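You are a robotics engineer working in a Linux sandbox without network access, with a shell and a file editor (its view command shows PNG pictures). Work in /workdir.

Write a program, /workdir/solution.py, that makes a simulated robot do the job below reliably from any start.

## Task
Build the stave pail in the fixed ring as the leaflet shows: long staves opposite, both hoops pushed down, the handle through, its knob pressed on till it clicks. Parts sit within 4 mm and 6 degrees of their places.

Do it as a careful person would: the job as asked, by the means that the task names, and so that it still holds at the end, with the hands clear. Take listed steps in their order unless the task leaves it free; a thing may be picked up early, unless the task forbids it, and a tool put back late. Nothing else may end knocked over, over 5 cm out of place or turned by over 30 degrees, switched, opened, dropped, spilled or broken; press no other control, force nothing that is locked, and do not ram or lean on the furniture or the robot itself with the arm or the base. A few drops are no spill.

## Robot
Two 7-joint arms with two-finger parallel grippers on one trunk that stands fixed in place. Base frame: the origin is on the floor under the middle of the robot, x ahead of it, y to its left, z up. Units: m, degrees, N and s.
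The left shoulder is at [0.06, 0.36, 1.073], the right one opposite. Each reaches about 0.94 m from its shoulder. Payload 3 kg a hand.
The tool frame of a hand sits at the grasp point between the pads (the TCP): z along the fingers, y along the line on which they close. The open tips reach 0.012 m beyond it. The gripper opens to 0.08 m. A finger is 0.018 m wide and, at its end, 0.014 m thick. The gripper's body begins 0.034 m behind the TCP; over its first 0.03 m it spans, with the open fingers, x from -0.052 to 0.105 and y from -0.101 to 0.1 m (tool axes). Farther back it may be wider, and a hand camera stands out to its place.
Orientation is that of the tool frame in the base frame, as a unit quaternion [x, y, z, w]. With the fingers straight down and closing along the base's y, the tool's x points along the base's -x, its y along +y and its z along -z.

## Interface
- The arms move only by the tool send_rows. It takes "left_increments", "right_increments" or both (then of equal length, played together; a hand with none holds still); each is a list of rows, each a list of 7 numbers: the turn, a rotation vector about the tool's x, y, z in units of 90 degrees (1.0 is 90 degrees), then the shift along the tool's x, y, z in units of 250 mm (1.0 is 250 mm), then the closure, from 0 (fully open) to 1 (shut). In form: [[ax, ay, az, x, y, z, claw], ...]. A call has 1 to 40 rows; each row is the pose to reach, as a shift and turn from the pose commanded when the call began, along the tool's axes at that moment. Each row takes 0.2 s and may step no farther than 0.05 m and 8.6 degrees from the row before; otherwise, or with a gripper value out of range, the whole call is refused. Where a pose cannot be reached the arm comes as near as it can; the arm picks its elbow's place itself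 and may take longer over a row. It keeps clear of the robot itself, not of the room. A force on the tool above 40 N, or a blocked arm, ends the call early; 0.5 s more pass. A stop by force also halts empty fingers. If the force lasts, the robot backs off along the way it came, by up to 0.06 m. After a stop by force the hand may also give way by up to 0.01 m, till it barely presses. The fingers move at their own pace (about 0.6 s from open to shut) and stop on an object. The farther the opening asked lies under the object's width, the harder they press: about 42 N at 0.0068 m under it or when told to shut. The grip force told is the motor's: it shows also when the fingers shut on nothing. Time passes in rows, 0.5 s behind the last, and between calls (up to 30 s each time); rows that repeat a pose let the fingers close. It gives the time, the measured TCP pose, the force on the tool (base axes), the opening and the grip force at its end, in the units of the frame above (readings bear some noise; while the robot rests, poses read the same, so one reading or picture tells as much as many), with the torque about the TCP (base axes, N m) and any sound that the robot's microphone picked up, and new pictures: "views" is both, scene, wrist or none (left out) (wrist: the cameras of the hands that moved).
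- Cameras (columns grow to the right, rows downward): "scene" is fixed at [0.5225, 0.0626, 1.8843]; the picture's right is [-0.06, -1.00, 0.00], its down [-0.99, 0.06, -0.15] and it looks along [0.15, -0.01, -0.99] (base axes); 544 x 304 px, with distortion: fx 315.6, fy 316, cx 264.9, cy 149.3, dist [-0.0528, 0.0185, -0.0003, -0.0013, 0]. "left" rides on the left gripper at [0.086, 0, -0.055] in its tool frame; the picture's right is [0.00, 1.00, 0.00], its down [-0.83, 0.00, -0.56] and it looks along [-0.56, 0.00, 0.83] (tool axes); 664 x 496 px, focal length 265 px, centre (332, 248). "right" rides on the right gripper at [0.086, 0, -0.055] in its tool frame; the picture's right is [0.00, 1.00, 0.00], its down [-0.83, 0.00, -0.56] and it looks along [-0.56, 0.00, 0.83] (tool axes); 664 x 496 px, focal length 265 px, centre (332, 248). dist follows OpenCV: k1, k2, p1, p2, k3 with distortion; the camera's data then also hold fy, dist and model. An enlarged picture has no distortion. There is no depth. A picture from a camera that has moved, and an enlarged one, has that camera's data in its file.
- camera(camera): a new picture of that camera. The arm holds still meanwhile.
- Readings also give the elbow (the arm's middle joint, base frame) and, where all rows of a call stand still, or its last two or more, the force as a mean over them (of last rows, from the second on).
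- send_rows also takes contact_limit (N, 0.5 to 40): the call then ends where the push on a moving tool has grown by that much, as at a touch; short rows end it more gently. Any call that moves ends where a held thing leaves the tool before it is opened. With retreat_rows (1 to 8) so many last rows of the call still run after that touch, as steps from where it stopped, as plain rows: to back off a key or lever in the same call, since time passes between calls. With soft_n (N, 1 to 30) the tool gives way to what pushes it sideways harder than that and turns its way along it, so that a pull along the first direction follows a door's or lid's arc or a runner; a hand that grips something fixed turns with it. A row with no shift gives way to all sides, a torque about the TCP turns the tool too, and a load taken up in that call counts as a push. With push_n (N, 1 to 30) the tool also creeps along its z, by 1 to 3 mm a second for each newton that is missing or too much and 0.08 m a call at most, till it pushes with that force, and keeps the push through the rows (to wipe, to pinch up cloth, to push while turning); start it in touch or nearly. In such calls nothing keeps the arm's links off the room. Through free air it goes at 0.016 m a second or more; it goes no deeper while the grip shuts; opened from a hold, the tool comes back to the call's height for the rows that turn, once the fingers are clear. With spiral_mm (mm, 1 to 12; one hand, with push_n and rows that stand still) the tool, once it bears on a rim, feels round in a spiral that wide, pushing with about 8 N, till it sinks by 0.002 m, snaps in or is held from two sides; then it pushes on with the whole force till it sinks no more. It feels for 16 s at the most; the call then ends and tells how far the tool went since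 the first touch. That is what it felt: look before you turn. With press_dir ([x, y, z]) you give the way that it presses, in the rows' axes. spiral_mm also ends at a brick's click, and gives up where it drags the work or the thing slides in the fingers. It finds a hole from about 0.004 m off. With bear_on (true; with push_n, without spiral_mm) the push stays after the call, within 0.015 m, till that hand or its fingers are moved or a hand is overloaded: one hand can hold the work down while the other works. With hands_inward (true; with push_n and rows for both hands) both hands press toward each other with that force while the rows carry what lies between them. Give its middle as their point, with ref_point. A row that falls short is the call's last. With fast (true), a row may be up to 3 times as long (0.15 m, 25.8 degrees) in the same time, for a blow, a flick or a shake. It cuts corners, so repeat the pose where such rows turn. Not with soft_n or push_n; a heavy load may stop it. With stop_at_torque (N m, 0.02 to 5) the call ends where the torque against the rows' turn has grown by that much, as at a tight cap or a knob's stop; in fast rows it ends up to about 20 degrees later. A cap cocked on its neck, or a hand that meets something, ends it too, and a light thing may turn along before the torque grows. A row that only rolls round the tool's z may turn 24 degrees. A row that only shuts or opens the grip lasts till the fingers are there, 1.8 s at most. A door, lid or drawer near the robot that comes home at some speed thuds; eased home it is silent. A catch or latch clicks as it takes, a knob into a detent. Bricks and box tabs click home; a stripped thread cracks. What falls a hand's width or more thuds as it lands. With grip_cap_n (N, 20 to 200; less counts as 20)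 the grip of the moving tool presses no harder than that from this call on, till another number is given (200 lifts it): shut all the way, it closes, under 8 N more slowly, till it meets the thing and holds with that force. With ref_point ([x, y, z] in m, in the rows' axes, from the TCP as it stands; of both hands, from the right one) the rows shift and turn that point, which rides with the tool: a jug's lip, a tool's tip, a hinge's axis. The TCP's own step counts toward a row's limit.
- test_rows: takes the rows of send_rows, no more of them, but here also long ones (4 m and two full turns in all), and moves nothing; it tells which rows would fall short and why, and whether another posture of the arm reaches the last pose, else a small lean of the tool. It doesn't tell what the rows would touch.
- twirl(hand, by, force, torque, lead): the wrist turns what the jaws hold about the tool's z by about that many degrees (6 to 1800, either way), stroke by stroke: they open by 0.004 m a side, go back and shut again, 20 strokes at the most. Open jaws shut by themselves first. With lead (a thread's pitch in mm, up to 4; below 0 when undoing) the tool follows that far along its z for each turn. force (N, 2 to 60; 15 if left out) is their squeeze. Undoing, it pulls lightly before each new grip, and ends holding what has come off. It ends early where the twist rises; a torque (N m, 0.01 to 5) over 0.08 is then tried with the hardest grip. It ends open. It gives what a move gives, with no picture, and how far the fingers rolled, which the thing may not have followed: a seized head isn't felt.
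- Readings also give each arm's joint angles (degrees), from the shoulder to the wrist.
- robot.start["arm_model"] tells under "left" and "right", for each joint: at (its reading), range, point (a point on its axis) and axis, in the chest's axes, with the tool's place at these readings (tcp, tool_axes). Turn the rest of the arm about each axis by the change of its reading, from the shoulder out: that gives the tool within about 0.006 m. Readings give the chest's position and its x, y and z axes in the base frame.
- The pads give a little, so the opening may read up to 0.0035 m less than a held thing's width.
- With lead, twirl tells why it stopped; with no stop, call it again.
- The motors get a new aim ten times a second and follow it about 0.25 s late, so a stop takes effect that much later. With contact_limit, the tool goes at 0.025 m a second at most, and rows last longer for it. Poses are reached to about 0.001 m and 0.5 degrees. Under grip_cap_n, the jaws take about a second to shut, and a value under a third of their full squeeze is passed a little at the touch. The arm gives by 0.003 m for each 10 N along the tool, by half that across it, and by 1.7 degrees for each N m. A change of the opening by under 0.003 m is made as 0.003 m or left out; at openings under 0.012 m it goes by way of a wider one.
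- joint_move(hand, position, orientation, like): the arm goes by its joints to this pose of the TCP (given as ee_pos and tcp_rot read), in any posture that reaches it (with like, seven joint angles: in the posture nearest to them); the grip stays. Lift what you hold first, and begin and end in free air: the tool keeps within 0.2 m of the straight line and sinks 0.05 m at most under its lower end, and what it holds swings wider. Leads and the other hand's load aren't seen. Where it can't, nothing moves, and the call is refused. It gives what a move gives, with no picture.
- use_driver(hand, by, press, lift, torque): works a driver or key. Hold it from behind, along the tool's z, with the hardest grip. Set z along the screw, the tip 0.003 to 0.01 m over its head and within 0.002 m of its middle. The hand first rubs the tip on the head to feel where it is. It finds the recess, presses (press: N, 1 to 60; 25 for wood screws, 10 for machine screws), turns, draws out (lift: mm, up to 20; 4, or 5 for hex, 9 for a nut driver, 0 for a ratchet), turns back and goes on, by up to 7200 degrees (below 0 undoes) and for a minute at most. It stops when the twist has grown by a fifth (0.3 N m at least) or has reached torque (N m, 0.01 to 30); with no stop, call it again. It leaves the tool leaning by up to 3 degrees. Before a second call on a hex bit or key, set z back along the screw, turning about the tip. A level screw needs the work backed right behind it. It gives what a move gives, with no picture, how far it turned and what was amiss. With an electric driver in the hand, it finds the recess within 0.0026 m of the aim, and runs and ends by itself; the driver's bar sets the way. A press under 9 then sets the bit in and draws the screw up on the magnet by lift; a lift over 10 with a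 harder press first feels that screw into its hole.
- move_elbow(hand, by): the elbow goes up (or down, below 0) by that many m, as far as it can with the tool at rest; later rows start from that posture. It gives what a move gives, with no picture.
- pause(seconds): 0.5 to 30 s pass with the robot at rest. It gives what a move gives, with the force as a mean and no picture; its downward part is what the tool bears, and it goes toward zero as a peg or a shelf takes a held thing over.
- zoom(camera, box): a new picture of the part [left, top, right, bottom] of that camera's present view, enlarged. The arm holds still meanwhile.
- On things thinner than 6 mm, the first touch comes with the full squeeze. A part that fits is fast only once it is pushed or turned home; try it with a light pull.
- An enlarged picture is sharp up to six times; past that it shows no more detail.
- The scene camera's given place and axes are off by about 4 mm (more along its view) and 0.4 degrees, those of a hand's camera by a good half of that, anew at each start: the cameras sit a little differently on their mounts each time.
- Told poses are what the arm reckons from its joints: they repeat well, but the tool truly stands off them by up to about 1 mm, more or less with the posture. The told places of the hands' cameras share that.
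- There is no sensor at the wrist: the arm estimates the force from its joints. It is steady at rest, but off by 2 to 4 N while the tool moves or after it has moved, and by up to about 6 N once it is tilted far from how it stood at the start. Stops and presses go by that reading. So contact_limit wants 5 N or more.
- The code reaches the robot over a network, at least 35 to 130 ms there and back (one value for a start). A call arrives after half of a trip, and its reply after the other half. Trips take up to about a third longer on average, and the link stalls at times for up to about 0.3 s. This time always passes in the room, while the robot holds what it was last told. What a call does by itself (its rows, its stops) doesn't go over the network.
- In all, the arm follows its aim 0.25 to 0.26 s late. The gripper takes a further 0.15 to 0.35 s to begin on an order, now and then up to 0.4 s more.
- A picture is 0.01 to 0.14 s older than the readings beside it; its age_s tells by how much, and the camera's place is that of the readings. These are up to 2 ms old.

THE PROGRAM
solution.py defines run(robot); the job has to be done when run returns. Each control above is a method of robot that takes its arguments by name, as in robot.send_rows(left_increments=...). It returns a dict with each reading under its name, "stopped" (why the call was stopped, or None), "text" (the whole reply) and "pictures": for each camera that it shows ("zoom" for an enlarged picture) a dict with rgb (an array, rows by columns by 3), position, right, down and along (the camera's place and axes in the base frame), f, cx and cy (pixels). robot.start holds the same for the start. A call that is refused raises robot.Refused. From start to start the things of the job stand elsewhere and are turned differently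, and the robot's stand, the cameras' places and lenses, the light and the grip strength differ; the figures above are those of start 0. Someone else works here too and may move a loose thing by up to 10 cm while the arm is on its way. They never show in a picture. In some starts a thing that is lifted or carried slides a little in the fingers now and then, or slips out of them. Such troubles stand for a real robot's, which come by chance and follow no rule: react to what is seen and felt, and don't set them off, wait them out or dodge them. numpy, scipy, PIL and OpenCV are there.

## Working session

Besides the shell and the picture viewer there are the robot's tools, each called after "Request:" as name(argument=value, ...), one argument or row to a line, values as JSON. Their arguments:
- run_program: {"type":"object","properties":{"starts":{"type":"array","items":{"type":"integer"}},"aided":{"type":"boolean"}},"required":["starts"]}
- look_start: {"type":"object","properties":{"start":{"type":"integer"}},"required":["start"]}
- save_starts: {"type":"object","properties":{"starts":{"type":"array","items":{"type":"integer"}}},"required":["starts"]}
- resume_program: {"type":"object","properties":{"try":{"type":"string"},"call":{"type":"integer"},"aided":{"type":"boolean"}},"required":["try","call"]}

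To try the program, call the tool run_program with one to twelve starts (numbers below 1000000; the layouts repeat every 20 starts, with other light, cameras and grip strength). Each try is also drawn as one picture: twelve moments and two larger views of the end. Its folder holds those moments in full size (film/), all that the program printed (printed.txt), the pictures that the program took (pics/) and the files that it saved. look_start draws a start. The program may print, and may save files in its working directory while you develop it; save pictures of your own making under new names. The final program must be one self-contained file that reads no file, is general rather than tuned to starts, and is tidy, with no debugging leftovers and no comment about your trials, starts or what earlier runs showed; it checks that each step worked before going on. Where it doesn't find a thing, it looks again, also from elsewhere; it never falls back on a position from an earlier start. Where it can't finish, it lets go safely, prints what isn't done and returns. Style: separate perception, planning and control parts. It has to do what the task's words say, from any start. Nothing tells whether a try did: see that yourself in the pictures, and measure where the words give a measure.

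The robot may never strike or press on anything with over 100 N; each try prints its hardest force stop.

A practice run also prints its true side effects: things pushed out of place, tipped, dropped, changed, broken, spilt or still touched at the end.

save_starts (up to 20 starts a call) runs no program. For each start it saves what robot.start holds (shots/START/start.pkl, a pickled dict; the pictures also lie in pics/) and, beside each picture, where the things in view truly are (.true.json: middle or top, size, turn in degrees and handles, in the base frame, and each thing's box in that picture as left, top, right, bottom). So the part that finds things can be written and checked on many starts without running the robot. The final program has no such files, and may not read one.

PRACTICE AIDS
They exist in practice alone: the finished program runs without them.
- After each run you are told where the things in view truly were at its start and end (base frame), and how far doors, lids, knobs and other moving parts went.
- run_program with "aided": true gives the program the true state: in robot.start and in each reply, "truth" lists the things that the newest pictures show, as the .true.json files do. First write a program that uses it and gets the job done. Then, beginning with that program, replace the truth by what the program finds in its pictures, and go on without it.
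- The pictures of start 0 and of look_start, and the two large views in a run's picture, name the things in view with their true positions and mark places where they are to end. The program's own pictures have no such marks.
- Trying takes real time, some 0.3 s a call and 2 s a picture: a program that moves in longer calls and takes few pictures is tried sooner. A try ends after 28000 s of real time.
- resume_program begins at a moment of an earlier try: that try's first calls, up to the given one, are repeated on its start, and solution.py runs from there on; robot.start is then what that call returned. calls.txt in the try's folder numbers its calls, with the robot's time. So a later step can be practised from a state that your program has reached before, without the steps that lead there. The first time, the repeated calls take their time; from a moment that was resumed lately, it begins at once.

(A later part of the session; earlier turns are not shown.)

```bash
cd /workdir; cat dev/src/42_loose* dev/src/60_control*
```

```text
# ======================================================================================
# Planning: fingertip touches, and grips on the hoops, the handle and the knob
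# ======================================================================================

HOOP_OPENING, ROUND_OPENING = 0.024, 0.04
GUARD_RETREAT = 0.009


@dataclass
class Option:
    """A pose to choose from, and what speaks against it."""
    cost: float
    pose: np.ndarray


def awkwardness(kinematics, tools, opening, obstacles):
    """How hard a row of poses is to reach and how near the hand comes to obstacles, as a length."""
    tools, gaps = np.array(tools), []
    for tool in tools:
        near = (np.abs(inward(tool, obstacles) - [0.03, 0, -0.14]) < [0.1, 0.12, 0.17]).all(axis=1)
        gaps.append(hand_distance(tool, opening, obstacles[near]))
    return (shortfall(kinematics.spare(tools), 0.015).sum() + 10 * strain(kinematics, tools).sum()
            + 0.02 * shortfall(kinematics.ease(tools), 0.5).sum()
            + 10 * np.linalg.norm(shortfall(np.concatenate(gaps), 0.015) ** 2))


def finger_corners(tool, opening):
    return outward(tool, np.concatenate([grid(*box.T) for box in finger_boxes(opening)]))


def plan_guard(kinematics, place, obstacles):
    """The pose at which the shut fingertips touch the inner face of a long stave at its place."""
    tips = finger_corners(np.eye(4), 0.0)
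    tips = tips[tips[:, 2] > 0]
    stave = outward(place, LONG_STAVE.cloud)
    obstacles = obstacles[np.linalg.norm(obstacles - outward(place, LONG_HEIGHT * Z), axis=1) < 0.25]
    options = []
    for height, bearing, dip, roll in itertools.product((0.14, 0.178), range(-70, 71, 10), range(30, 61, 5),
                                                        range(0, 360, 15)):
        axes = turn(Z, bearing) @ turn(Y, 90 + dip) @ turn(Z, roll)
        spot = np.array([inner_radius(height), 0, height])
        tool = place @ pose(spot - max(tips @ axes.T, key=lambda tip: tip @ STAVE_OUT), axes)
        aloof = shifted(tool, -GUARD_RETREAT * place[:3, 0])
        tools = np.array([tool, aloof, backed(aloof, 0.03), backed(aloof, 0.06)])
        if (kinematics.ease(tools).min() > 0.3 and kinematics.spare(tools).min() > 0.006
                and hand_distance(tool, 0.0, stave).min() > -0.0005):
            far = stave[np.linalg.norm(stave - outward(place, spot), axis=1) > 0.04]
            gap = min(hand_distance(each, 0.0, np.concatenate([obstacles, far])).min() for each in tools)
            options.append(Option(1e-5 * abs(bearing) - min(gap, 0.025), tool))
    best = min(options, key=lambda option: option.cost, default=Option(math.inf, None))
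    if best.cost > -0.005:
        raise Trouble("the other hand cannot reach the stave")
    return best.pose


def hoop_grips(hoop):
    """Tool poses with the pads on the hoop's wall."""
    shape = hoop.shape
    for bearing, side, slant in itertools.product(range(0, 360, 10), (-1, 1), range(-24, 25, 6)):
        radial = turn(Z, bearing) @ X
        axes = frame(turn(radial, slant) @ -Z, side * radial)
        tips = shape.wall_radius * radial + 0.4 * shape.height * Z
        yield Option(3e-4 * abs(slant), hoop.pose @ pose(tips - FINGERTIP * axes[:, 2], axes))


def round_grips(body, table_height):
    """Tool poses with the pads on the knob or on the handle's head, and none ahead of its front."""
    front, best_slant = (ROD_LENGTH, 45) if body.shape is HANDLE else (0.001, 0)
    axis = body.pose[:3, 2]
    bearings = range(0, 360, 10) if axis[2] > 0.7 else (azimuth(axis) - 90, azimuth(axis) + 90)
    hand = hand_cloud(ROUND_OPENING)
    for bearing, slant in itertools.product(bearings, range(-50, 51, 5)):
        across = turn(Z, bearing) @ X
        tool = pose(outward(body.pose, (front + 0.008) * Z), frame(turn(across, slant) @ -Z, across))
        ahead = front + 0.002 - inward(body.pose, finger_corners(tool, ROUND_OPENING))[:, 2].min()
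        tool = shifted(tool, max(ahead, 0) * axis)
        sunk = table_height + 0.003 - outward(tool, hand)[:, 2].min()
        if tool[:3, 2] @ axis < 0.05 and sunk < 0.008:
            facing_away = body.shape is HANDLE and tool[2, 0] < 0
            yield Option(2e-4 * abs(abs(slant) - best_slant) + 0.01 * facing_away,
                         shifted(tool, max(sunk, 0) * Z))


def plan_transfer(kinematics, body, grips, goals, opening, obstacles, covered):
    """The grip, in the body's frame, that suits it both where it rests and at one of its goals."""
    def at_source(grip):
        tips = finger_corners(grip.pose, opening)
        tips = tips[tips[:, 2] < tips[:, 2].min() + 0.012] * [1, 1, 0] + body.middle * Z
        return (grip.cost + 0.02 * covered(tips)
                + awkwardness(kinematics, [grip.pose, shifted(grip.pose, 0.06 * Z)], opening, obstacles))

    grips = [grip for grip in grips if kinematics.spare(grip.pose) > 0.003]
    options = []
    for cost, grip in sorted(((at_source(grip), grip) for grip in grips), key=lambda item: item[0])[:12]:
        own = inverse(body.pose) @ grip.pose
        options.append(Option(cost + plan_goal(kinematics, grip.pose, own, goals, opening, obstacles).cost, own))
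    if not options:
        raise Trouble("it lies out of reach")
    return min(options, key=lambda option: option.cost).pose


def plan_goal(kinematics, tool, grip, goals, opening, obstacles):
    """The easiest goal for a body that the tool holds. A goal is a row of poses, by which the body arrives."""
    twist = kinematics.wrist_angles(tool)[0]

    def cost(tools):
        camera_below = max(-tools[-1][2, 0], 0)
        return (1e-5 * abs(kinematics.wrist_angles(tools[0])[0] - twist) + 0.005 * camera_below
                + awkwardness(kinematics, tools, opening, obstacles))

    return min((Option(cost(goal @ grip), goal) for goal in goals if kinematics.spare(goal @ grip).min() > 0),
               key=lambda option: option.cost, default=Option(math.inf, None))


def centre_of_tops(staves, pail):
    """The pail's frame, shifted to the middle of the circle on which the short staves end."""
    top = [outer_radius(SHORT_HEIGHT), 0, SHORT_HEIGHT]
    tops = inward(pail, [outward(stave.pose, top) for stave in staves])[:, :2]
    a, b, _ = np.linalg.lstsq(np.column_stack([2 * tops, np.ones(len(tops))]), dot(tops, tops), rcond=None)[0]
    return pail @ pose((a, b, 0))


def hoop_goals(shape, centre):
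    """A hoop's poses above the long staves, and round the tops of the short ones."""
    heights = (LONG_HEIGHT + 0.025, SHORT_HEIGHT - 0.4 * shape.height + 0.005)
    return np.array([[centre @ pose(height * Z, turn(Z, yaw)) for height in heights]
                     for yaw in range(0, 360, 10)])


def rolled_goals(origin, axis, run_up):
    """Poses with their z along an axis, first drawn back along it and then at the origin, in every roll."""
    level = frame(axis, np.cross(axis, Z))
    return np.array([[pose(origin + back * axis, level @ turn(Z, roll)) for back in (run_up, 0)]
                     for roll in range(-180, 180, 10)])


def plan_hoop_push(kinematics, shape, pail, bearings, obstacles):
    """The pose at which the shut fingertips touch the rim of a hoop that is all the way down.

    The first of the bearings round the pail is the one most wanted.
    """
    top = shape.ledge + shape.height
    wall = outer_radius(top, LEDGES.index(shape.ledge) + 1) + 0.0015
    overhang = shape.wall_radius + 0.0011 - wall
    above = obstacles[inward(pail, obstacles)[:, 2] > top + 0.02]
    options = []
    for bearing, side, tilt in itertools.product(bearings, (-1, 1), range(10, 46, 5)):
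        axes = frame(turn(Y, tilt) @ -Z, side * Y)
        edge = np.array([wall, 0, top + overhang * math.tan(math.radians(tilt))])
        tips = edge + 0.009 * (turn(Y, tilt) @ X)
        tool = pail @ pose(axes=turn(Z, bearing)) @ pose(tips - FINGERTIP * axes[:, 2], axes)
        if kinematics.spare(tool) > 0.005 and hand_distance(tool, 0.0, above).min() > 0.0035:
            options.append(Option(1e-4 * (abs(bearing - bearings[0]) + tilt)
                                  + awkwardness(kinematics, [tool, backed(tool, 0.04)], 0.0, above), tool))
    if not options:
        raise Trouble("the hoop cannot be reached with a fingertip")
    return min(options, key=lambda option: option.cost).pose


# ======================================================================================
# Control: one arm with its gripper and camera
# ======================================================================================

class Slipped(Trouble):
    """The held thing has left the fingers."""


class Arm:
    """Drives one arm. `load` is the body that it holds, posed in the tool frame, and `source` is
    the tool's pose when it took that body.

    `bias` and `correction` make up for the errors in the told poses of the arm and its camera.
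    """

    def __init__(self, robot, name):
        self.robot, self.name = robot, name
        start = robot.start
        chest = pose(start["chest position"], np.array(start["chest axes"]).T)
        self.kinematics = Kinematics(start["arm_model"][name], chest)
        picture = start["pictures"][name]
        self.mount = inverse(self.kinematics.first_tool) @ camera_pose(picture)
        self.focal, self.centre = picture["f"], np.array([picture["cx"], picture["cy"]])
        self.picture_size = np.array(picture["rgb"].shape[1::-1])
        self.bias, self.correction = np.zeros(3), np.eye(4)
        self.load = self.source = None
        self.opening = FULL_OPENING
        self.read(start)

    def read(self, reply):
        name = self.name
        self.tool = pose(reply[f"{name}_ee_pos"] + self.bias,
                         Rotation.from_quat(reply[f"{name}_tcp_rot"]).as_matrix())
        self.width = reply[f"{name}_gripper_width"]
        self.joints = np.array(reply[f"{name}_joint angles"])

    @property
    def twist(self):
        return self.kinematics.twist_at(self.joints[6])

    @property
    def camera(self):
        return self.tool @ self.mount @ self.correction

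    def cloud(self):
        """Points on the hand and on its load, in the tool frame."""
        hand = hand_cloud(max(self.opening, self.width))
        return np.concatenate([hand, self.load.cloud]) if self.load else hand

    def held(self):
        return Body(self.load.shape, self.tool @ self.load.pose)

    def holding(self, load_pose):
        """The tool pose that brings the load to a pose."""
        return load_pose @ inverse(self.load.pose)

    def rows(self, poses):
        steps = [inverse(self.tool) @ goal for goal in poses]
        return [[*(Rotation.from_matrix(step[:3, :3]).as_rotvec() / (math.pi / 2)).tolist(),
                 *(step[:3, 3] / 0.25).tolist(), float(1 - self.opening / FULL_OPENING)]
                for step in steps]

    def _send(self, poses, **options):
        reply = self.robot.send_rows(**{f"{self.name}_increments": self.rows(poses)}, **options)
        self.read(reply)
        if "left the tool" in (reply["stopped"] or ""):
            self.load = None
            raise Slipped("it slipped out of the fingers")
        if "out of reach" in reply["text"] and apart(self.tool, poses[-1])[0] > 0.003:
            raise Trouble(f"the {self.name} arm fell short")
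        return reply

    def _calls(self, poses):
        """Cuts a way into calls, each of which begins where the tool then stands."""
        while poses:
            distance, swing = apart(self.tool, poses[0])
            if distance > 0.048 or swing > 8.4:
                poses = line(self.tool, poses[0], 0.04) + poses[1:]
            count = next((k for k, goal in enumerate(poses) if k == 40 or apart(self.tool, goal)[1] > 150),
                         len(poses))
            yield poses[:count]
            poses = poses[count:]

    def follow(self, poses, opening=None):
        """Goes through the poses, where nothing should be met."""
        if opening is not None:
            self.opening = opening
        for part in self._calls(list(poses)):
            stop = self._send(part)["stopped"]
            if stop:
                raise Trouble(f"the {self.name} arm was stopped: {stop}")

    def feel(self, poses, limit=7.0):
        """Goes through the poses till something is touched, and tells whether it was."""
        return any(self._send(part, contact_limit=limit)["stopped"] for part in self._calls(list(poses)))

    def move(self, goal, step=0.015, opening=None):
        self.follow(line(self.tool, goal, step), opening)

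    def settle(self, goal):
        """Takes out what is left of the error after a longer move."""
        for _ in range(3):
            distance, swing = apart(self.tool, goal)
            if distance < 0.0003 and swing < 0.2:
                return
            self.follow(line(self.tool, goal, 0.015) + [goal])

    def grip(self, opening):
        """Works the fingers with the tool at rest."""
        self.follow([self.tool] * 3, opening)

    def look(self, around=None):
        """A view from the hand's camera; enlarged, if there are points that it should frame."""
        if around is None:
            picture = self.robot.camera(camera=self.name)["pictures"][self.name]
        else:
            points = inward(self.camera, around)
            pixels = self.centre + self.focal * points[:, :2] / np.maximum(points[:, 2:], 0.02)
            low, high = pixels.min(axis=0), pixels.max(axis=0)
            share = np.clip(np.max((high - low + 16) / self.picture_size), 1 / 6, 1)
            size = share * self.picture_size
            corner = np.clip((low + high - size) / 2, 0, self.picture_size - size)
            box = np.rint(np.r_[corner, corner + size]).astype(int).tolist()
            picture = self.robot.zoom(camera=self.name, box=box)["pictures"]["zoom"]
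        camera = shifted(camera_pose(picture), self.bias) @ self.correction
        return View(picture, camera, Body(finger_shape(self.width), self.tool))

    def calibrate(self, bias, correction):
        self.tool = shifted(self.tool, bias - self.bias)
        self.kinematics.shoulder = self.kinematics.shoulder + bias - self.bias
        self.bias, self.correction = bias, correction

    def relax(self):
        """Brings an elbow that has wandered back up; the tool has to be in free air."""
        if abs(self.joints[2]) > 15:
            upright = self.joints * [0.5, 1, 0, 1, 0, 1, 1]
            self.read(self.robot.joint_move(
                hand=self.name, position=(self.tool[:3, 3] - self.bias).tolist(), like=upright.tolist(),
                orientation=Rotation.from_matrix(self.tool[:3, :3]).as_quat().tolist()))


def shift_together(robot, shifts):
    """Shifts both hands at once, each by its own small vector, and returns the robot's reply."""
    reply = robot.send_rows(**{f"{arm.name}_increments": arm.rows([shifted(arm.tool, shift)] * 2)
                               for arm, shift in shifts.items()})
    for arm in shifts:
        arm.read(reply)
    return reply
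```

```bash
cd /workdir; cat dev/src/70_workshop* dev/src/71_stavework*
```

```text
# ======================================================================================
# The job: what is known of the table, and moves over it
# ======================================================================================

ATTEMPTS = 6
PARKING = np.array([0.5, 0.45, 1.05])


class Workshop:
    """The two arms, and what has been seen of the table."""

    def __init__(self, robot):
        self.robot = robot
        self.left, self.right = self.arms = Arm(robot, "left"), Arm(robot, "right")
        self.floor = min(arm.tool[2, 3] for arm in self.arms) - 0.04
        self.tint = self.pail = self.rack = None
        self.base, self.racked, self.seated, self.fitted = [], [], [], []
        self.keep_out = np.zeros((0, 3))

    @property
    def table_height(self):
        return self.pail[2, 3] + RING_FOOT

    def bodies(self, *left_out):
        rack = [self.rack] if self.rack else []
        return all_but(self.base + rack + self.racked + self.seated + self.fitted, *left_out)

    def other(self, arm):
        return self.left if arm is self.right else self.right

    def obstacles(self, arm):
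        """Points on all that the hand has to keep off."""
        other = self.other(arm)
        return np.concatenate([self.keep_out, outward(other.tool, other.cloud()),
                               *(body.cloud for body in self.bodies())])

    def router(self, arm):
        clouds = [self.obstacles(arm)]
        if self.pail is not None:
            behind = grid(np.arange(0, 0.3, 0.008), span(0.9, 0.008), [0])
            clouds.append(self.pail[:3, 3] + 0.2 * X + behind + 2 * behind[:, :1] * Z)
        return Router(arm.kinematics, Relief(self.floor, np.concatenate(clouds)), arm.cloud())

    def travel(self, arm, goal, opening=None):
        """Takes the hand through free air to the goal."""
        if opening is not None and opening < arm.opening:
            arm.grip(opening)
        arm.opening = arm.opening if opening is None else opening
        self.get_clear(arm)
        arm.follow(self.router(arm).route(arm.tool, arm.twist, goal))
        arm.settle(goal)

    def get_clear(self, arm):
        """Draws a hand that stands among things up and back till it is in free air."""
        router = self.router(arm)
        if router.relief.clears(shifted(arm.tool, 0.003 * Z), router.cloud):
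            return
        ways = [Z] if arm.load else [-arm.tool[:3, 2], unit(Z - arm.tool[:3, 2]), Z]
        for distance, way in itertools.product(np.arange(0.01, 0.2, 0.01), ways):
            goal = shifted(arm.tool, distance * way)
            if router.relief.clears(goal, router.cloud) and arm.kinematics.spare(goal) > 0:
                arm.move(goal)
                return

    def hover_over(self, arm, goal, opening, way=None, least=0.035):
        """The nearest pose in free air from which the goal is reached in a straight line."""
        way = -goal[:3, 2] if way is None else way
        router = self.router(arm)
        for distance in np.arange(least, 0.2, 0.005):
            hover = shifted(goal, distance * way)
            if router.relief.clears(shifted(hover, -0.002 * Z), hand_cloud(opening)):
                return hover
        raise Trouble("there is no room for the hand")

    def park(self, arm):
        goal = pose(PARKING * [1, np.sign(arm.kinematics.shoulder[1]), 1], DOWN)
        if apart(arm.tool, goal)[0] > 0.01:
            self.travel(arm, goal)
            arm.relax()

    def view(self, arm, target, direction, distance, twist=None, around=None):
        """Looks at the target from as near to the wished viewpoint as the arm gets."""
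        self.get_clear(arm)
        if not arm.load:
            arm.opening = FULL_OPENING
        twist = arm.twist if twist is None else twist
        self.travel(arm, self.router(arm).viewpoint(arm.mount, target, direction, distance, twist))
        return arm.look(around)

    def views_of(self, arm, target, distance, leans, around=None):
        """Views from above, one after another for as long as they are wanted.

        Each leans so far toward the arm's shoulder and so far to the side.
        """
        home = unit((arm.kinematics.shoulder - target) * [1, 1, 0])
        for toward, aside in leans:
            yield self.view(arm, target, Z + toward * home + aside * np.cross(Z, home), distance, 0, around)

    def wide_views(self, arm, target):
        return self.views_of(arm, target, 0.42, ((0.1, 0), (0.7, 0), (0.4, 0.4), (0.4, -0.4)))

    # ---------------------------------------------------------------- getting to know the table

    def survey(self):
        self.find_pail()
        self.floor = self.table_height + RACK_HEIGHT + 0.01
        self.keep_out = outward(self.rack.pose, grid(span(0.135, 0.01), span(0.135, 0.01), [0.21]))
        for arm in self.arms:
            self.calibrate(arm)
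        self.find_staves()
        self.floor, self.keep_out = self.table_height + RACK_HEIGHT, np.zeros((0, 3))

    def find_pail(self):
        self.park(self.right)
        middle = np.r_[WORK_AREA.mean(axis=0), TABLE_HEIGHTS.mean()]
        for view in self.wide_views(self.left, middle):
            self.tint = measure_table_tint(view)
            pail = find_pail(view, self.tint)
            if pail is not None:
                self.set_pail(pail)
                rack = find_rack(view, self.tint, self.table_height)
                if rack:
                    self.rack = rack
                    return
        raise Trouble("the ring and the rack were not found")

    def set_pail(self, pail):
        self.pail = pail
        self.base = [Body(RING, pail), Body(BOTTOM, pail)]

    def calibrate(self, arm):
        """Measures the errors of the arm and its camera, by looking at the bottom from all round."""
        self.park(self.other(arm))
        target = outward(self.pail, BOTTOM_THICKNESS * Z)
        home = unit((arm.kinematics.shoulder - target) * [1, 1, 0])
        way = np.sign(arm.kinematics.twist_range.mean())
        side = way * np.cross(Z, home)
        views = [self.view(arm, target, Z + lean, distance, way * twist, self.base[0].cloud)
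                 for lean, distance, twist in (
                     (home, 0.4, 0), (0.3 * home - 0.4 * side, 0.25, -85), (0.1 * home, 0.19, 0),
                     (0.8 * home, 0.2, 0), (0.3 * home + 0.4 * side, 0.25, 85), (0.2 * home, 0.33, 170))]
        pail, correction = calibrate(views, self.pail)
        if arm is self.left:
            self.set_pail(upright_pail(pail))
        arm.calibrate(self.pail[:3, 3] - pail[:3, 3], correction)

    def find_staves(self):
        arm, views = self.right, []
        target = self.rack.middle + 0.11 * Z
        frame_points = np.concatenate([self.keep_out, self.rack.cloud])
        for lean, twist in ((0 * X, 150), (0.3 * Y, 60), (0 * X, -20), (-0.5 * X, 0), (-0.4 * Y, 70)):
            views.append(self.view(arm, target, Z + lean, 0.28, twist, frame_points))
            rack = find_rack(views[-1], self.tint, self.table_height) if len(views) >= 3 else None
            if rack:
                try:
                    self.rack, self.racked = rack, find_racked_staves(views, rack)
                    return
                except Trouble as trouble:
                    print(f"{trouble}; looking again")
        raise Trouble("the staves were not found")

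    def locate(self, arm, shape):
        """Finds a loose part on the table, and makes sure of it from nearby. Returns the last view too."""
        variants = resting_poses(shape, self.table_height)
        target = self.pail[:3, 3] + 0.2 * unit(arm.kinematics.shoulder * Y) - 0.1 * X
        for wide in self.wide_views(arm, target):
            for rough in footprints(wide, self.tint, variants, 3, self.bodies()):
                around = rough.middle + 1.2 * (rough.cloud - rough.middle) + 0.04 * unit(rough.cloud - rough.middle)
                views = list(self.views_of(arm, rough.middle, 0.16 + shape.radius, ((0.7, 0), (0.1, 0)), around))
                body = refind_resting(views, variants, rough.middle, 0.01, self.bodies())
                if body:
                    return body, views[-1]
        raise Trouble("it is nowhere to be seen")

    # ---------------------------------------------------------------- holding things

    def fetch(self, arm, shape, grips_on, goals, opening, widths):
        """Picks a loose part off the table, again and again if it has been moved or slips away."""
        for _ in range(ATTEMPTS):
            body, view = self.locate(arm, shape)
            grip = plan_transfer(arm.kinematics, body, grips_on(body), goals, opening,
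                                 self.obstacles(arm), clutter(view, self.tint))
            try:
                self.travel(arm, self.hover_over(arm, body.pose @ grip, opening, Z, 0.05), opening)
                body = refind_resting([arm.look(body.cloud)], [body], body.middle, 0.006, self.bodies())
                if not body:
                    raise Trouble("it is no longer where it lay")
                self.close_in(arm, body.pose @ grip, Z)
                self.take(arm, body, widths)
                return
            except Trouble as trouble:
                print(f"Picking up a part: {trouble}")
                self.put_back(arm, opening)
        raise Trouble("it could not be picked up")

    def choose_goal(self, arm, goals, opening):
        """The row of poses, among the goals for the load, that the arm manages best."""
        goal = plan_goal(arm.kinematics, arm.tool, inverse(arm.load.pose), goals, opening, self.obstacles(arm))
        if goal.pose is None:
            raise Trouble("as it is held, its place is out of reach")
        return goal.pose

    @staticmethod
    def close_in(arm, goal, way):
        """Brings the open fingers round a thing, coming from that way."""
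        arm.move(shifted(goal, 0.025 * way))
        if arm.feel(line(arm.tool, goal, 0.005), 9):
            raise Trouble("the fingers met something")

    def take(self, arm, body, widths):
        """Shuts the fingers on the body, lifts it and sees how it lies in the hand."""
        arm.grip(0.0)
        if not widths[0] < arm.width < widths[1]:
            raise Trouble("the fingers did not close on it")
        arm.load, arm.source = Body(body.shape, inverse(arm.tool) @ body.pose), arm.tool
        arm.move(shifted(arm.tool, 0.06 * Z), 0.012)
        if arm.width < widths[0]:
            arm.load = None
            raise Slipped("it slipped out of the fingers")
        self.check_load(arm)

    def check_load(self, arm):
        """Sees how the load lies in the hand by now, if it shows."""
        view = arm.look(arm.held().cloud)
        arm.load = refind_held([view], arm.tool, arm.load, self.bodies()) or arm.load

    def put_back(self, arm, opening):
        """Sets a load down where it was taken, and opens the fingers."""
        if arm.load:
            self.travel(arm, shifted(arm.source, 0.06 * Z))
            arm.feel(line(arm.tool, shifted(arm.source, 0.001 * Z), 0.005))
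        arm.grip(opening)
        arm.load = None


# ======================================================================================
# The job: the staves
# ======================================================================================

class StaveWork:
    """Brings the staves from the rack into the ring."""

    # The leaflet's order: the long ones, the far four, the near four.
    LONG_PLACES = (-90, 90)
    SHORT_PLACES = (-54, -18, 18, 54, 234, 126, 198, 162)
    MOST_LEAN = 3.5

    def __init__(self, shop):
        self.shop = shop
        self.places = {}
        self.handover = min(self.racked(SHORT_STAVE), key=lambda stave: self.distance(shop.left, stave)).pose

    @staticmethod
    def distance(arm, body):
        return np.linalg.norm(body.middle - arm.kinematics.shoulder)

    def racked(self, shape):
        return [stave for stave in self.shop.racked if stave.shape is shape]

    def run(self):
        for places, choose in ((self.LONG_PLACES, self.choose_long), (self.SHORT_PLACES, self.choose_short)):
            for degrees in places:
                arm = self.seat(self.shop.pail @ pose(axes=turn(Z, degrees)), choose)
                self.inspect(arm)

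    def choose_long(self, place, seated):
        shop = self.shop
        stave = min(self.racked(LONG_STAVE), key=lambda body: body.middle[1])
        racked = Surroundings(all_but(shop.racked, stave), stave.pose)
        plans = {arm: plan_long_seating(arm.kinematics, stave.pose, place, racked, seated) for arm in shop.arms}
        arm = min(plans, key=lambda arm: plans[arm].cost)
        return arm, stave, plans[arm]

    def choose_short(self, place, seated):
        """The right arm takes staves as they stand; the left reaches only the handover place."""
        shop = self.shop
        stave = min(self.racked(SHORT_STAVE), key=lambda body: self.distance(shop.right, body))
        plan = plan_short_seating(shop.right.kinematics, stave.pose, place, seated)
        if plan.cost < 3:
            return shop.right, stave, plan
        other_plan = plan_short_seating(shop.left.kinematics, self.handover, place, seated)
        if other_plan.cost > plan.cost:
            return shop.right, stave, plan
        return shop.left, self.hand_over(), other_plan

    def hand_over(self):
        """The stave at the handover place, after bringing one there if need be."""
        shop = self.shop
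        for stave in self.racked(SHORT_STAVE):
            if np.linalg.norm(stave.middle - outward(self.handover, SHORT_STAVE.middle)) < 0.02:
                return stave
        stave = max(self.racked(SHORT_STAVE), key=lambda body: self.distance(shop.right, body))
        self.fetch(shop.right, stave, face_grip(1, depth=0.016))
        return self.put_in_rack(shop.right, self.handover)

    def seat(self, place, choose):
        """Stands a stave at its place, taking it afresh if that fails. Returns the arm that did it."""
        shop = self.shop
        seated = Surroundings(shop.seated, place)
        for _ in range(ATTEMPTS):
            arm, stave, plan = choose(place, seated)
            self.fetch(arm, stave, plan.grip)
            try:
                self.lower(arm, lambda: plan_descent(shop.router(arm), arm.load, place, plan, seated))
            except Slipped:
                raise
            except Trouble as trouble:
                print(f"Seating a stave: {trouble}")
                self.put_in_rack(arm, stave.pose)
                continue
            self.let_go(arm, place, seated)
            stave.pose = place
            shop.seated.append(stave)
            self.places[stave] = place
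            return arm
        raise Trouble("a stave could not be seated")

    # ---------------------------------------------------------------- out of the rack

    def fetch(self, arm, stave, grip):
        """Takes a stave out of the rack, again and again if it slips back."""
        self.shop.park(self.shop.other(arm))
        for _ in range(ATTEMPTS):
            try:
                self.pick(arm, stave, grip)
                return
            except Trouble as trouble:
                print(f"Taking a stave: {trouble}")
                self.shop.put_back(arm, self.opening_for(stave.shape))
                self.shop.racked = [*all_but(self.shop.racked, stave), stave]
                self.look_for(arm, stave)
        raise Trouble("a stave could not be taken from the rack")

    @staticmethod
    def opening_for(shape):
        return EDGE_OPENING if shape is LONG_STAVE else FACE_OPENING

    def look_for(self, arm, stave):
        """Finds the stave again, anywhere along its row of the rack."""
        shop, views = self.shop, []
        around = np.concatenate([stave.cloud + reach * stave.pose[:3, 1] for reach in (-0.11, 0.11)])
        for view in shop.views_of(arm, stave.middle, 0.27, ((0.1, 0), (0.3, 0.4), (0.3, -0.4)), around):
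            views.append(view)
            for reach in (0.015, 0.11):
                seen = refind_racked(views, stave.shape, stave.pose, shop.bodies(stave), reach)
                if seen and all(other.distance(seen.middle[None])[0] > 0.01 for other in all_but(shop.racked, stave)):
                    stave.pose = slid_to(stave, seen)
                    return
        raise Trouble("the stave is no longer in the rack")

    def pick(self, arm, stave, grip):
        shop, opening = self.shop, self.opening_for(stave.shape)
        shop.travel(arm, shop.hover_over(arm, stave.pose @ grip, opening), opening)
        seen = refind_racked([arm.look(stave.cloud)], stave.shape, stave.pose, shop.bodies(stave), 0.012)
        if not seen:
            raise Trouble("it is not where it stood")
        stave.pose = slid_to(stave, seen)
        upright = stave.pose @ grip
        shop.close_in(arm, pose((seen.pose @ grip)[:3, 3], upright[:3, :3]), -upright[:3, 2])
        if abs(stance(seen, stave.pose)[0]) > 1.5:
            arm.move(upright, 0.004)
        shop.racked.remove(stave)
        shop.take(arm, stave, (0.038, 0.05) if stave.shape is LONG_STAVE else (0.007, 0.0125))

    def put_in_rack(self, arm, place):
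        stave = Body(arm.load.shape, place)
        self.lower(arm, lambda: [leaning(place, 0, 0, (0.0005, 0, rise)) for rise in (0.06, 0.04, 0.002)])
        arm.grip(self.opening_for(stave.shape))
        arm.load = None
        self.shop.racked.append(stave)
        self.shop.get_clear(arm)
        return stave

    # ---------------------------------------------------------------- into a groove

    def lower(self, arm, plan_way):
        """Brings the held stave down a way of poses, and feels its tongue into the groove.

        The way is planned once more over the place, as the stave may have slid in the fingers.
        """
        def tools(poses, out=0.0):
            return [arm.holding(shifted(stave, out * way[-1][:3, 0])) for stave in poses]

        self.shop.travel(arm, arm.holding(plan_way()[0]))
        self.shop.check_load(arm)
        way = plan_way()
        low = max(k for k, stave in enumerate(way) if stave[2, 3] > way[-1][2, 3] + 0.028)
        arm.follow(chained(arm.tool, tools(way[:low + 1]), 0.015))
        for out in (0, 0.0015, -0.0015, 0.003, -0.003):
            self.shop.check_load(arm)
            steps = tools(way[low:], out)
            arm.settle(steps[0])
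            arm.feel(chained(arm.tool, steps[1:], 0.004))
            if arm.tool[2, 3] < steps[-1][2, 3] + 0.0025:
                return
            print(f"The stave stands {1000 * (arm.tool[2, 3] - steps[-1][2, 3]):.0f} mm high; trying again")
            arm.move(steps[0], 0.008)
        arm.follow(chained(arm.tool, tools(way[low::-1]), 0.015))
        raise Trouble("its tongue does not find the groove")

    def let_go(self, arm, place, seated):
        stave = arm.held()
        if stave.shape is LONG_STAVE:
            self.let_go_guarded(arm, place)
        elif stance(stave, place)[0] > -3:
            arm.grip(LET_GO_OPENING)
        else:
            _, upright = plan_nudge(arm.kinematics, stave, place, arm.tool[:3, :3], seated)
            arm.grip(LET_GO_OPENING)
            arm.follow(line(arm.tool, upright, 0.003, 2) + [upright], NUDGE_OPENING)
        arm.load = None
        arm.move(backed(arm.tool, 0.025), 0.008)

    def let_go_guarded(self, arm, place):
        """A long stave barely stands by itself; the other hand's fingertips keep it from tipping inward."""
        shop, guard = self.shop, self.shop.other(arm)
        obstacles = [outward(arm.tool, hand_cloud(LOOSE_EDGE_OPENING)), *(body.cloud for body in shop.bodies())]
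        touch = plan_guard(guard.kinematics, place, np.concatenate(obstacles))
        aloof = shifted(touch, -GUARD_RETREAT * place[:3, 0])
        hover = shop.hover_over(guard, aloof, 0.0)
        shop.travel(guard, hover, 0.0)
        guard.move(aloof, 0.01)
        guard.settle(aloof)
        guard.move(shifted(touch, -0.002 * place[:3, 0]), 0.003)
        for opening in (arm.width - 0.003, arm.width + 0.0005, LOOSE_EDGE_OPENING):
            arm.grip(opening)
        guard.move(shifted(touch, 0.001 * place[:3, 0]), 0.001)
        guard.move(aloof, 0.0004)
        guard.move(hover, 0.01)
        arm.grip(EDGE_OPENING)

    # ---------------------------------------------------------------- standing straight

    def inspect(self, arm):
        """Sees that all seated staves stand in the groove, and sets upright those that lean."""
        for _ in range(ATTEMPTS):
            self.measure(arm)
            stave = max(self.places, key=lambda body: abs(stance(body, self.places[body])[0]))
            if abs(stance(stave, self.places[stave])[0]) < self.MOST_LEAN:
                return
            print("A stave leans; setting it upright")
            arm = self.straighten(stave)
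        raise Trouble("a stave does not stay upright")

    def measure(self, arm):
        shop, views = self.shop, []
        shop.park(shop.other(arm))
        around = np.concatenate([body.cloud for body in shop.base + shop.seated])
        for view in shop.views_of(arm, outward(shop.pail, 0.09 * Z), 0.27, ((0.3, 0), (0.5, 0.5), (0.5, -0.5)), around):
            views.append(view)
            seen = {stave: refind_seated(views, stave, place, shop.bodies(stave))
                    for stave, place in self.places.items()}
            if all(seen[stave] and stance(seen[stave], place)[2][2] < 0.004 for stave, place in self.places.items()):
                for stave in seen:
                    stave.pose = seen[stave].pose
                return
        raise Trouble("a stave does not stand in the groove")

    def straighten(self, stave):
        shop, place = self.shop, self.places[stave]
        seated = Surroundings(all_but(shop.seated, stave), place)
        plans = [(*plan_nudge(arm.kinematics, stave, place, (place @ face_grip(side, slant))[:3, :3], seated), arm)
                 for arm, side, slant in itertools.product(shop.arms, (-1, 1), (-15, 15))]
        _, upright, arm = min(plans, key=lambda plan: plan[0])
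        height = 2 * stave.shape.middle[2] - 0.007
        way = outward(stave.pose, [mid_wall(height), 0, height]) - outward(upright, FINGERTIP * Z)
        astride = shifted(upright, dot(way, place[:3, 0]) * place[:3, 0])
        shop.park(shop.other(arm))
        shop.travel(arm, shop.hover_over(arm, astride, NUDGE_OPENING), NUDGE_OPENING)
        shop.close_in(arm, astride, -astride[:3, 2])
        arm.follow(line(arm.tool, upright, 0.003) + [upright])
        arm.move(backed(arm.tool, 0.025), 0.008)
        return arm
```

```bash
cd /workdir; cat dev/src/72_hoopwork* dev/src/73_handlework* dev/dbg.py dev/m1.py dev/m2.py dev/b.sh
```

```text
# ======================================================================================
# The job: the hoops
# ======================================================================================

class HoopWork:
    """Lays a hoop over the staves and pushes it down to its ledge."""

    WIDTHS = (0.001, 0.005)

    def __init__(self, shop, shape):
        self.shop, self.shape = shop, shape
        self.hoop = Body(shape, hoop_seat(shape, shop.pail))

    def run(self):
        shop = self.shop
        shop.park(shop.right)
        self.lay_on(shop.left)
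        shop.fitted.append(self.hoop)
        self.measure(shop.left)
        for _ in range(3):
            self.push(shop.left, range(100, 181, 5))
            self.push(shop.right, range(260, 179, -5))
            self.measure(shop.right)
            distance, tilt = self.error()
            if distance < 0.0025 and tilt < 2:
                return
            print(f"The hoop is still {1000 * distance:.0f} mm off its ledge")
        raise Trouble("the hoop does not go down")

    def error(self):
        seat = hoop_seat(self.shape, self.shop.pail)
        return np.linalg.norm(self.hoop.pose[:3, 3] - seat[:3, 3]), angle(self.hoop.pose[:3, 2], Z)

    def lay_on(self, arm):
        shop = self.shop
        goals = hoop_goals(self.shape, centre_of_tops(shop.seated, shop.pail))
        for _ in range(ATTEMPTS):
            shop.fetch(arm, self.shape, hoop_grips, goals, HOOP_OPENING, self.WIDTHS)
            try:
                self.lower(arm, goals)
                return
            except Trouble as trouble:
                print(f"Laying a hoop on: {trouble}")
                shop.put_back(arm, HOOP_OPENING)
        raise Trouble("the hoop could not be laid on")

    def lower(self, arm, goals):
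        """The inner finger cannot follow below the short staves' tops, so the hoop is let go there."""
        shop = self.shop
        above, low = shop.choose_goal(arm, goals, LET_GO_OPENING)
        shop.travel(arm, arm.holding(above))
        shop.check_load(arm)
        arm.settle(arm.holding(above))
        arm.move(arm.holding(shifted(low, 0.02 * Z)), 0.008)
        shop.check_load(arm)
        end = arm.holding(low)
        end[2, 3] += shop.pail[2, 3] + SHORT_HEIGHT + 0.002 - finger_corners(end, LET_GO_OPENING)[:, 2].min()
        arm.settle(shifted(end, 0.018 * Z))
        if arm.feel(line(arm.tool, end, 0.003)):
            raise Trouble("it catches on the staves")
        arm.grip(LET_GO_OPENING)
        arm.load = None

    def measure(self, arm):
        shop, views = self.shop, []
        around = np.concatenate([body.cloud for body in shop.seated + shop.base])
        for view in shop.views_of(arm, outward(shop.pail, 0.07 * Z), 0.27, ((1.2, 0), (1, 0.8), (1, -0.8)), around):
            views.append(view)
            seen = refind_hoop(views, self.shape, shop.pail, shop.bodies(self.hoop))
            if seen:
                self.hoop.pose = seen.pose
                return
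        raise Trouble("the hoop cannot be seen on the pail")

    def push(self, arm, bearings):
        """Presses on the hoop's rim with the shut fingertips."""
        shop = self.shop
        shop.park(shop.other(arm))
        touch = plan_hoop_push(arm.kinematics, self.shape, shop.pail, bearings, shop.obstacles(arm))
        rim = self.hoop.cloud[:, 2].max() - (shop.pail[2, 3] + self.shape.ledge + self.shape.height)
        start = shifted(touch, (max(rim, 0) + 0.006) * Z)
        hover = shop.hover_over(arm, start, 0.0)
        shop.travel(arm, hover, 0.0)
        arm.move(start, 0.01)
        arm.settle(start)
        arm.feel(line(arm.tool, shifted(touch, -0.003 * Z), 0.0015), 12)
        arm.move(start, 0.005)
        arm.move(hover, 0.01)


# ======================================================================================
# The job: the handle and its knob
# ======================================================================================

class HandleWork:
    """The left hand puts the handle through, and holds it while the right presses the knob on."""

    WIDTHS = (0.017, 0.025)
    PLAY = 0.0015

    def __init__(self, shop):
        self.shop = shop
        self.uprights = sorted((stave for stave in shop.seated if stave.shape is LONG_STAVE),
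                               key=lambda stave: -stave.middle[1])
        self.crowns = np.concatenate([stave.cloud[stave.shape.cloud[:, 2] > SHORT_HEIGHT]
                                      for stave in self.uprights])
        self.entry = self.exit = self.axis = None

    def measure_holes(self):
        shop, views = self.shop, []
        for arm, leans in ((shop.right, ((1.0, -0.8), (1.5, 1.2))), (shop.left, ((1.0, 0.8), (0.1, 0)))):
            shop.park(shop.other(arm))
            views += shop.views_of(arm, self.crowns.mean(axis=0), 0.22, leans, self.crowns)
        for stave in self.uprights:
            others = shop.bodies(stave)
            stave.pose = fit(views, stave, [0.001, 0.002, 0.0005, 1, 1, 1.5], others, FOOT).pose
            if support(views, stave, others) < LEAST_SUPPORT:
                raise Trouble("the long staves cannot be made out")
        self.entry, self.exit = (outward(stave.pose, [outer_radius(HOLE_HEIGHT), 0, HOLE_HEIGHT])
                                 for stave in self.uprights)
        self.axis = unit(self.entry - self.exit)

    # ---------------------------------------------------------------- the handle

    def put_through(self):
        shop, arm = self.shop, self.shop.left
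        self.measure_holes()
        goals = rolled_goals(self.entry - (ROD_LENGTH - self.PLAY) * self.axis, self.axis, ROD_LENGTH + 0.012)
        for _ in range(ATTEMPTS):
            shop.park(shop.right)
            shop.fetch(arm, HANDLE, lambda body: round_grips(body, shop.table_height), goals,
                       ROUND_OPENING, self.WIDTHS)
            try:
                self.thread(arm, goals)
                return
            except Trouble as trouble:
                print(f"Putting the handle through: {trouble}")
                self.draw_out(arm)
                shop.park(shop.right)
                shop.put_back(arm, ROUND_OPENING)
        raise Trouble("the handle could not be put through")

    def thread(self, arm, goals):
        """Goes in by stages, aiming anew before each hole and seeing that the pail has not been pushed."""
        shop = self.shop
        before, home = shop.choose_goal(arm, goals, ROUND_OPENING)
        shop.travel(arm, arm.holding(shifted(before, 0.02 * self.axis)))
        shop.keep_out = outward(arm.holding(home), arm.cloud())
        shop.view(shop.right, (self.entry + self.exit) / 2, 0.35 * Z - X, 0.26, 0)
        shop.keep_out = np.zeros((0, 3))
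        across = np.linalg.norm(self.entry - self.exit)
        offset = self.sight(arm)
        for depth in (-0.008, 0.006, across - 0.02, across - 0.004, ROD_LENGTH - self.PLAY):
            wanted = pose(self.entry - depth * self.axis, home[:3, :3])
            for _ in range(3):
                tool = shifted(arm.holding(wanted), offset)
                if arm.feel(line(arm.tool, tool, 0.004, 1)):
                    raise Trouble("the handle meets something")
                arm.settle(tool)
                offset = self.sight(arm)
                if apart(shifted(arm.held().pose, -offset), wanted)[0] < 0.0008:
                    break

    def sight(self, arm):
        """Sees where the held handle is as against the long staves, with both hands' cameras.

        Returns by how much the arm's told place is off here.
        """
        shop = self.shop
        around = np.concatenate([self.crowns, arm.held().cloud])
        views = [arm.look(around), shop.other(arm).look(around)]
        others = [*shop.bodies(), arm.held()]
        offsets = [register(view, self.uprights, others) for view in views]
        if any(np.linalg.norm(offset) > 0.003 for offset in offsets):
            raise Trouble("the pail has been pushed")
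        load = refind_held(views, shifted(arm.tool, -offsets[0]), arm.load, shop.bodies())
        if not load:
            raise Trouble("the handle cannot be made out")
        arm.load = load
        return offsets[0]

    def draw_out(self, arm):
        self.shop.keep_out = np.zeros((0, 3))
        depth = dot(self.entry - arm.held().pose[:3, 3], self.axis) if arm.load else -1
        if depth > -0.015:
            arm.move(shifted(arm.tool, (depth + 0.02) * self.axis), 0.006)

    # ---------------------------------------------------------------- the knob

    def fit_knob(self):
        shop, arm = self.shop, self.shop.right
        handle = shop.left.held()
        goals = rolled_goals(outward(handle.pose, KNOB_DEPTH * Z), -handle.pose[:3, 2], KNOB_DEPTH + 0.03)
        for _ in range(ATTEMPTS):
            shop.fetch(arm, KNOB, lambda body: round_grips(body, shop.table_height), goals,
                       ROUND_OPENING, self.WIDTHS)
            try:
                self.put_knob_on(arm, goals)
                break
            except Trouble as trouble:
                print(f"Putting the knob on: {trouble}")
                shop.put_back(arm, ROUND_OPENING)
        else:
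            raise Trouble("the knob could not be put on")
        for hand in (arm, shop.left):
            shop.fitted.append(hand.held())
            hand.grip(ROUND_OPENING)
            hand.load = None
        for hand in (arm, shop.left):
            hand.move(backed(hand.tool, 0.04), 0.008)

    def put_knob_on(self, arm, goals):
        shop = self.shop
        far, home = shop.choose_goal(arm, goals, ROUND_OPENING)
        shop.travel(arm, arm.holding(far))
        way = -home[:3, 2]
        for aside in ((0, 0), (0.0015, 0), (-0.0015, 0), (0, 0.0015), (0, -0.0015)):
            tool = arm.holding(shifted(home, -(KNOB_DEPTH + 0.008) * way))
            for gap in (0.008, 0.004):
                arm.move(tool, 0.008)
                arm.settle(tool)
                tool = arm.holding(self.aim_knob(arm, home) @ pose((*aside, KNOB_DEPTH + gap)))
            arm.settle(tool)
            if self.press(arm, way, 0.004):
                return
            print("The knob has not clicked; trying again")
        arm.move(arm.holding(far), 0.008)
        raise Trouble("the knob does not click")

    def aim_knob(self, arm, home):
        """The knob's pose when it is home, in the places that its own arm tells."""
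        shop = self.shop
        handle, upright = shop.left.held(), self.uprights[1]
        tip = outward(handle.pose, np.zeros(3))
        view = arm.look(np.concatenate([arm.held().cloud, tip + 0.03 * grid(*[(-1, 1)] * 3)]))
        arm.load = refind_held([view], arm.tool, arm.load, [*shop.bodies(), handle]) or arm.load
        offset = register(view, [upright], [*shop.bodies(), handle, arm.held()])
        handle = fit([view], handle, [0.0007, 0.0007, 0.001, 0, 0, 0], [*shop.bodies(), arm.held()])
        return pose(outward(handle.pose, KNOB_DEPTH * Z) + offset, home[:3, :3])

    def press(self, arm, way, gap):
        """Presses the knob on while the other hand holds the handle against it. Tells whether it clicked.

        The arms give under the load; how far they have given is the measure of the force.
        """
        shop, holder = self.shop, self.shop.other(arm)
        starts = {hand: hand.tool for hand in shop.arms}
        sent = {hand: 0.0 for hand in shop.arms}
        gone = dict(sent)
        clicked = False
        while not clicked:
            steps = {arm: 0.0015, holder: -gone[holder]}
            reply = shift_together(shop.robot, {hand: steps[hand] * way for hand in steps})
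            for hand in steps:
                sent[hand] += steps[hand]
                gone[hand] = dot(hand.tool[:3, 3] - starts[hand][:3, 3], way)
            clicked = "snap" in reply["text"] or "click" in reply["text"]
            depth, given = gone[arm] - gone[holder] - gap, sent[arm] - gone[arm]
            if reply["stopped"] or given > (0.004 if depth < 0.003 else 0.017) or depth > KNOB_DEPTH + 0.006:
                break
        shift_together(shop.robot, {hand: (gone[hand] - sent[hand]) * way for hand in shop.arms})
        if not clicked:
            arm.move(shifted(starts[arm], -0.004 * way), 0.002)
        return clicked




import pickle,sys,time as _time
np.set_printoptions(precision=1,suppress=True,linewidth=200)
LOG=[]; CALLS=[0]; QUIET=open('dbg.txt','w'); G=globals()
def say(*a): _print('[%d]'%CALLS[0],*a,file=QUIET,flush=True)
_print=print
def print(*a): _print(*a); say('PRINT',*a)
class Spy:
    def __init__(s,r): s._r=r; s.start=r.start; s.Refused=r.Refused; s.truth=r.start.get('truth'); s.pic=None; s.last=None
    def __getattr__(s,n):
        f=getattr(s._r,n)
        def g(**kw):
            CALLS[0]+=1; r=f(**kw)
            if r.get('pictures'): s.truth=r.get('truth'); s.pic=list(r['pictures'].values())[0]
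            if 'time' in r: s.last=r
            for l in r['text'].split('\n'):
                if 'heard' in l or 'out of reach' in l: say('   ',l[:150])
            if r.get('stopped'): say('    STOP',r['stopped'][:70],r['left_wrist_force'],r['right_wrist_force'])
            if 'left_increments' in kw and 'right_increments' in kw: say('   both',r['left_ee_pos'],r['right_ee_pos'],r['left_wrist_force'],r['right_wrist_force'])
            return r
        return g
def nm(shape): return next((k for k,v in G.items() if v is shape),None)
def near(truth,body):
    key={'SHO':'short','LON':'long','BRO':'broad','NAR':'narrow','HAN':'pail handle','KNO':'knob'}[nm(body.shape)[:3]]
    truth=[t for t in truth or [] if key in t['name']]
    if not truth: return ''
    t=min(truth,key=lambda t:np.linalg.norm(np.array(t['centre'])-body.middle))
    return 'vs truth %s tilt %s/%.1f'%((body.middle-t['centre']+OFF)*1e3,t['tilt'],angle(body.pose[:3,2],Z))
OFF=np.zeros(3)
def pack(x):
    if isinstance(x,list): return [pack(y) for y in x]
    if isinstance(x,Body): return (nm(x.shape),x.pose)
    return nm(x) if isinstance(x,Shape) else x
def spy(robot):
    R=Spy(robot); look=Arm.look
    def look2(s,around=None):
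        v=look(s,around); pic=dict(R.pic); pic['rgb']=cv2.imencode('.jpg',np.ascontiguousarray(pic['rgb'],np.uint8),[1,97])[1]
        v.rec=dict(pic=pic,cam=v.pose,tool=s.tool,width=s.width,truth=R.truth,call=CALLS[0],arm=s.name); return v
    Arm.look=look2
    def wrap(name,show):
        f=G[name]
        def g(views,*a):
            a0=[pack(x) for x in a]; r=f(views,*a); t=[x for v in views for x in v.rec.get('truth') or []]
            for v in views: v.rec['cam']=v.pose
            LOG.append(dict(fn=name,views=[v.rec for v in views],args=a0,out=r and r.pose))
            out='NONE' if r is None else show(r,views,t,*a)
            if out: say(name[7:],out)
            return r
        G[name]=g
    def st(r,views,t,shape,place,others,*a):
        l,s,f=stance(r,place); return 'lean %.1f sway %.1f foot %s sup %.2f %s'%(l,s,f*1e3,support(views,r,others),near(t,r))
    def se(r,views,t,stave,place,others):
        l,s,f=stance(r,place); sup=support(views,r,others)
        if abs(l)>1.5 or abs(s)>1.5 or np.abs(f).max()>.002 or sup<.6: return '%.0f '%azimuth(place[:3,0])+st(r,views,t,0,place,others)
    def hd(r,views,t,tool,load,others):
        b=Body(r.shape,tool@r.pose); d=r.pose@inverse(load.pose)
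        return '%s shift %s turn %s sup %.2f %s'%(nm(r.shape)[:3],d[:3,3]*1e3,np.degrees(Rotation.from_matrix(d[:3,:3]).as_rotvec()),support(views,b,others),near(t,b))
    def ot(r,views,t,*a): return '%s %s sup %.2f %s'%(nm(r.shape),r.middle*1e3,support(views,r,a[-1]),near(t,r))
    wrap('refind_racked',st); wrap('refind_seated',se); wrap('refind_held',hd); wrap('refind_resting',ot); wrap('refind_hoop',ot)
    reg=G['register']
    def reg2(v,l,o): r=reg(v,l,o); say('register',v.rec['arm'],r*1e3,'sup',['%.2f'%support([v],b,o) for b in l]); return r
    G['register']=reg2
    return R
def dump(): pickle.dump(LOG,open('log.pkl','wb'))
def save(shop,tag):
    S=dict(call=CALLS[0],arms=[(a.bias,a.correction,a.mount,a.kinematics.__dict__,pack(a.load),a.source,a.opening,a.focal,a.centre,a.picture_size) for a in shop.arms],
      tint=shop.tint,pail=shop.pail,rack=shop.rack.pose,floor=shop.floor,last={k:v for k,v in shop.robot.last.items() if k!='pictures'},**{k:pack(getattr(shop,k)) for k in ('racked','seated','fitted')})
    pickle.dump(S,open('state_%s.pkl'%tag,'wb')); say('STATE',tag)
def restore(R,path):
    S=pickle.load(open(path,'rb')); B=lambda x: x and Body(G[x[0]],x[1]); shop=Workshop.__new__(Workshop); shop.robot=R; arms=[]; CALLS[0]=S['call']; R.last=S['last']
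    for name,t in zip(('left','right'),S['arms']):
        a=Arm.__new__(Arm); a.robot,a.name=R,name; a.kinematics=Kinematics.__new__(Kinematics)
        a.bias,a.correction,a.mount,a.kinematics.__dict__,l,a.source,a.opening,a.focal,a.centre,a.picture_size=t; a.load=B(l); a.read(S['last']); arms.append(a)
    shop.left,shop.right=shop.arms=tuple(arms); shop.tint,shop.floor,shop.rack=S['tint'],S['floor'],Body(RACK,S['rack']); shop.set_pail(S['pail']); shop.keep_out=np.zeros((0,3))
    for k in ('racked','seated','fitted'): setattr(shop,k,[B(x) for x in S[k]])
    OFF[:]=np.array([.81,.1,.755])-shop.pail[:3,3]
    return shop
def report(R,tag,C=np.array([.81,.1])):
    out=[]
    for t in R.truth or []:
        c=np.array(t['centre']); d=c[:2]-C
        if np.linalg.norm(d)<.13 and t['name']!='pail bottom':
            if 'stave' in t['name']: out.append('%s%.0f r%.0f z%.0f t%d'%(t['name'][0],np.degrees(np.arctan2(d[1],d[0])),np.linalg.norm(d)*1e3,t['foot_top_z'][0]*1e3-755,t['tilt']))
            else: out.append('%s %s t%d'%(t['name'],t['centre'],t['tilt']))
    say(tag,' | '.join(out))
def job(robot,first=0,path=None,last=9):
    R=spy(robot); t=_time.time(); shop=restore(R,path) if path else Workshop(R); H=[]
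    seat,insp=StaveWork.seat,StaveWork.inspect
    def seat2(s,place,choose): say('=== seat',round(azimuth(place[:3,0]))); return seat(s,place,choose)
    def insp2(s,arm): insp(s,arm); report(R,'   ->')
    StaveWork.seat,StaveWork.inspect=seat2,insp2
    def survey(): shop.survey(); OFF[:]=np.array([.81,.1,.755])-shop.pail[:3,3]; say('survey',shop.pail[:3,3]*1e3,shop.right.bias*1e3)
    def handle(): H.append(HandleWork(shop)); H[0].put_through()
    def knob(): (H or [HandleWork(shop)])[0].fit_knob(); [shop.park(a) for a in shop.arms]
    steps=[survey,lambda:StaveWork(shop).run(),lambda:HoopWork(shop,BROAD_HOOP).run(),lambda:HoopWork(shop,NARROW_HOOP).run(),handle,knob]
    try:
        for k in range(first,min(last+1,len(steps))): say('######## step',k); steps[k](); report(R,'   =>'); save(shop,str(k))
    finally: dump(); _print('real',round(_time.time()-t))
def rejoin(robot,path):
    R=spy(robot); shop=restore(R,path)
    for a in shop.arms: a.read(robot.start)
    return R,shop
def shot(v,name): cv2.imwrite(name,cv2.imdecode(v.rec['pic']['rgb'],1)[...,::-1])
def run(robot): job(robot)
def run(robot): job(robot,1,'/workdir/runs/028_start1/state_0.pkl')
#!/bin/bash
cd /workdir; cat dev/src/[0-8]*.py dev/dbg.py "$@" > solution.py; python3 -c "import solution" && python3 -m pyflakes solution.py 2>/dev/null | head
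```

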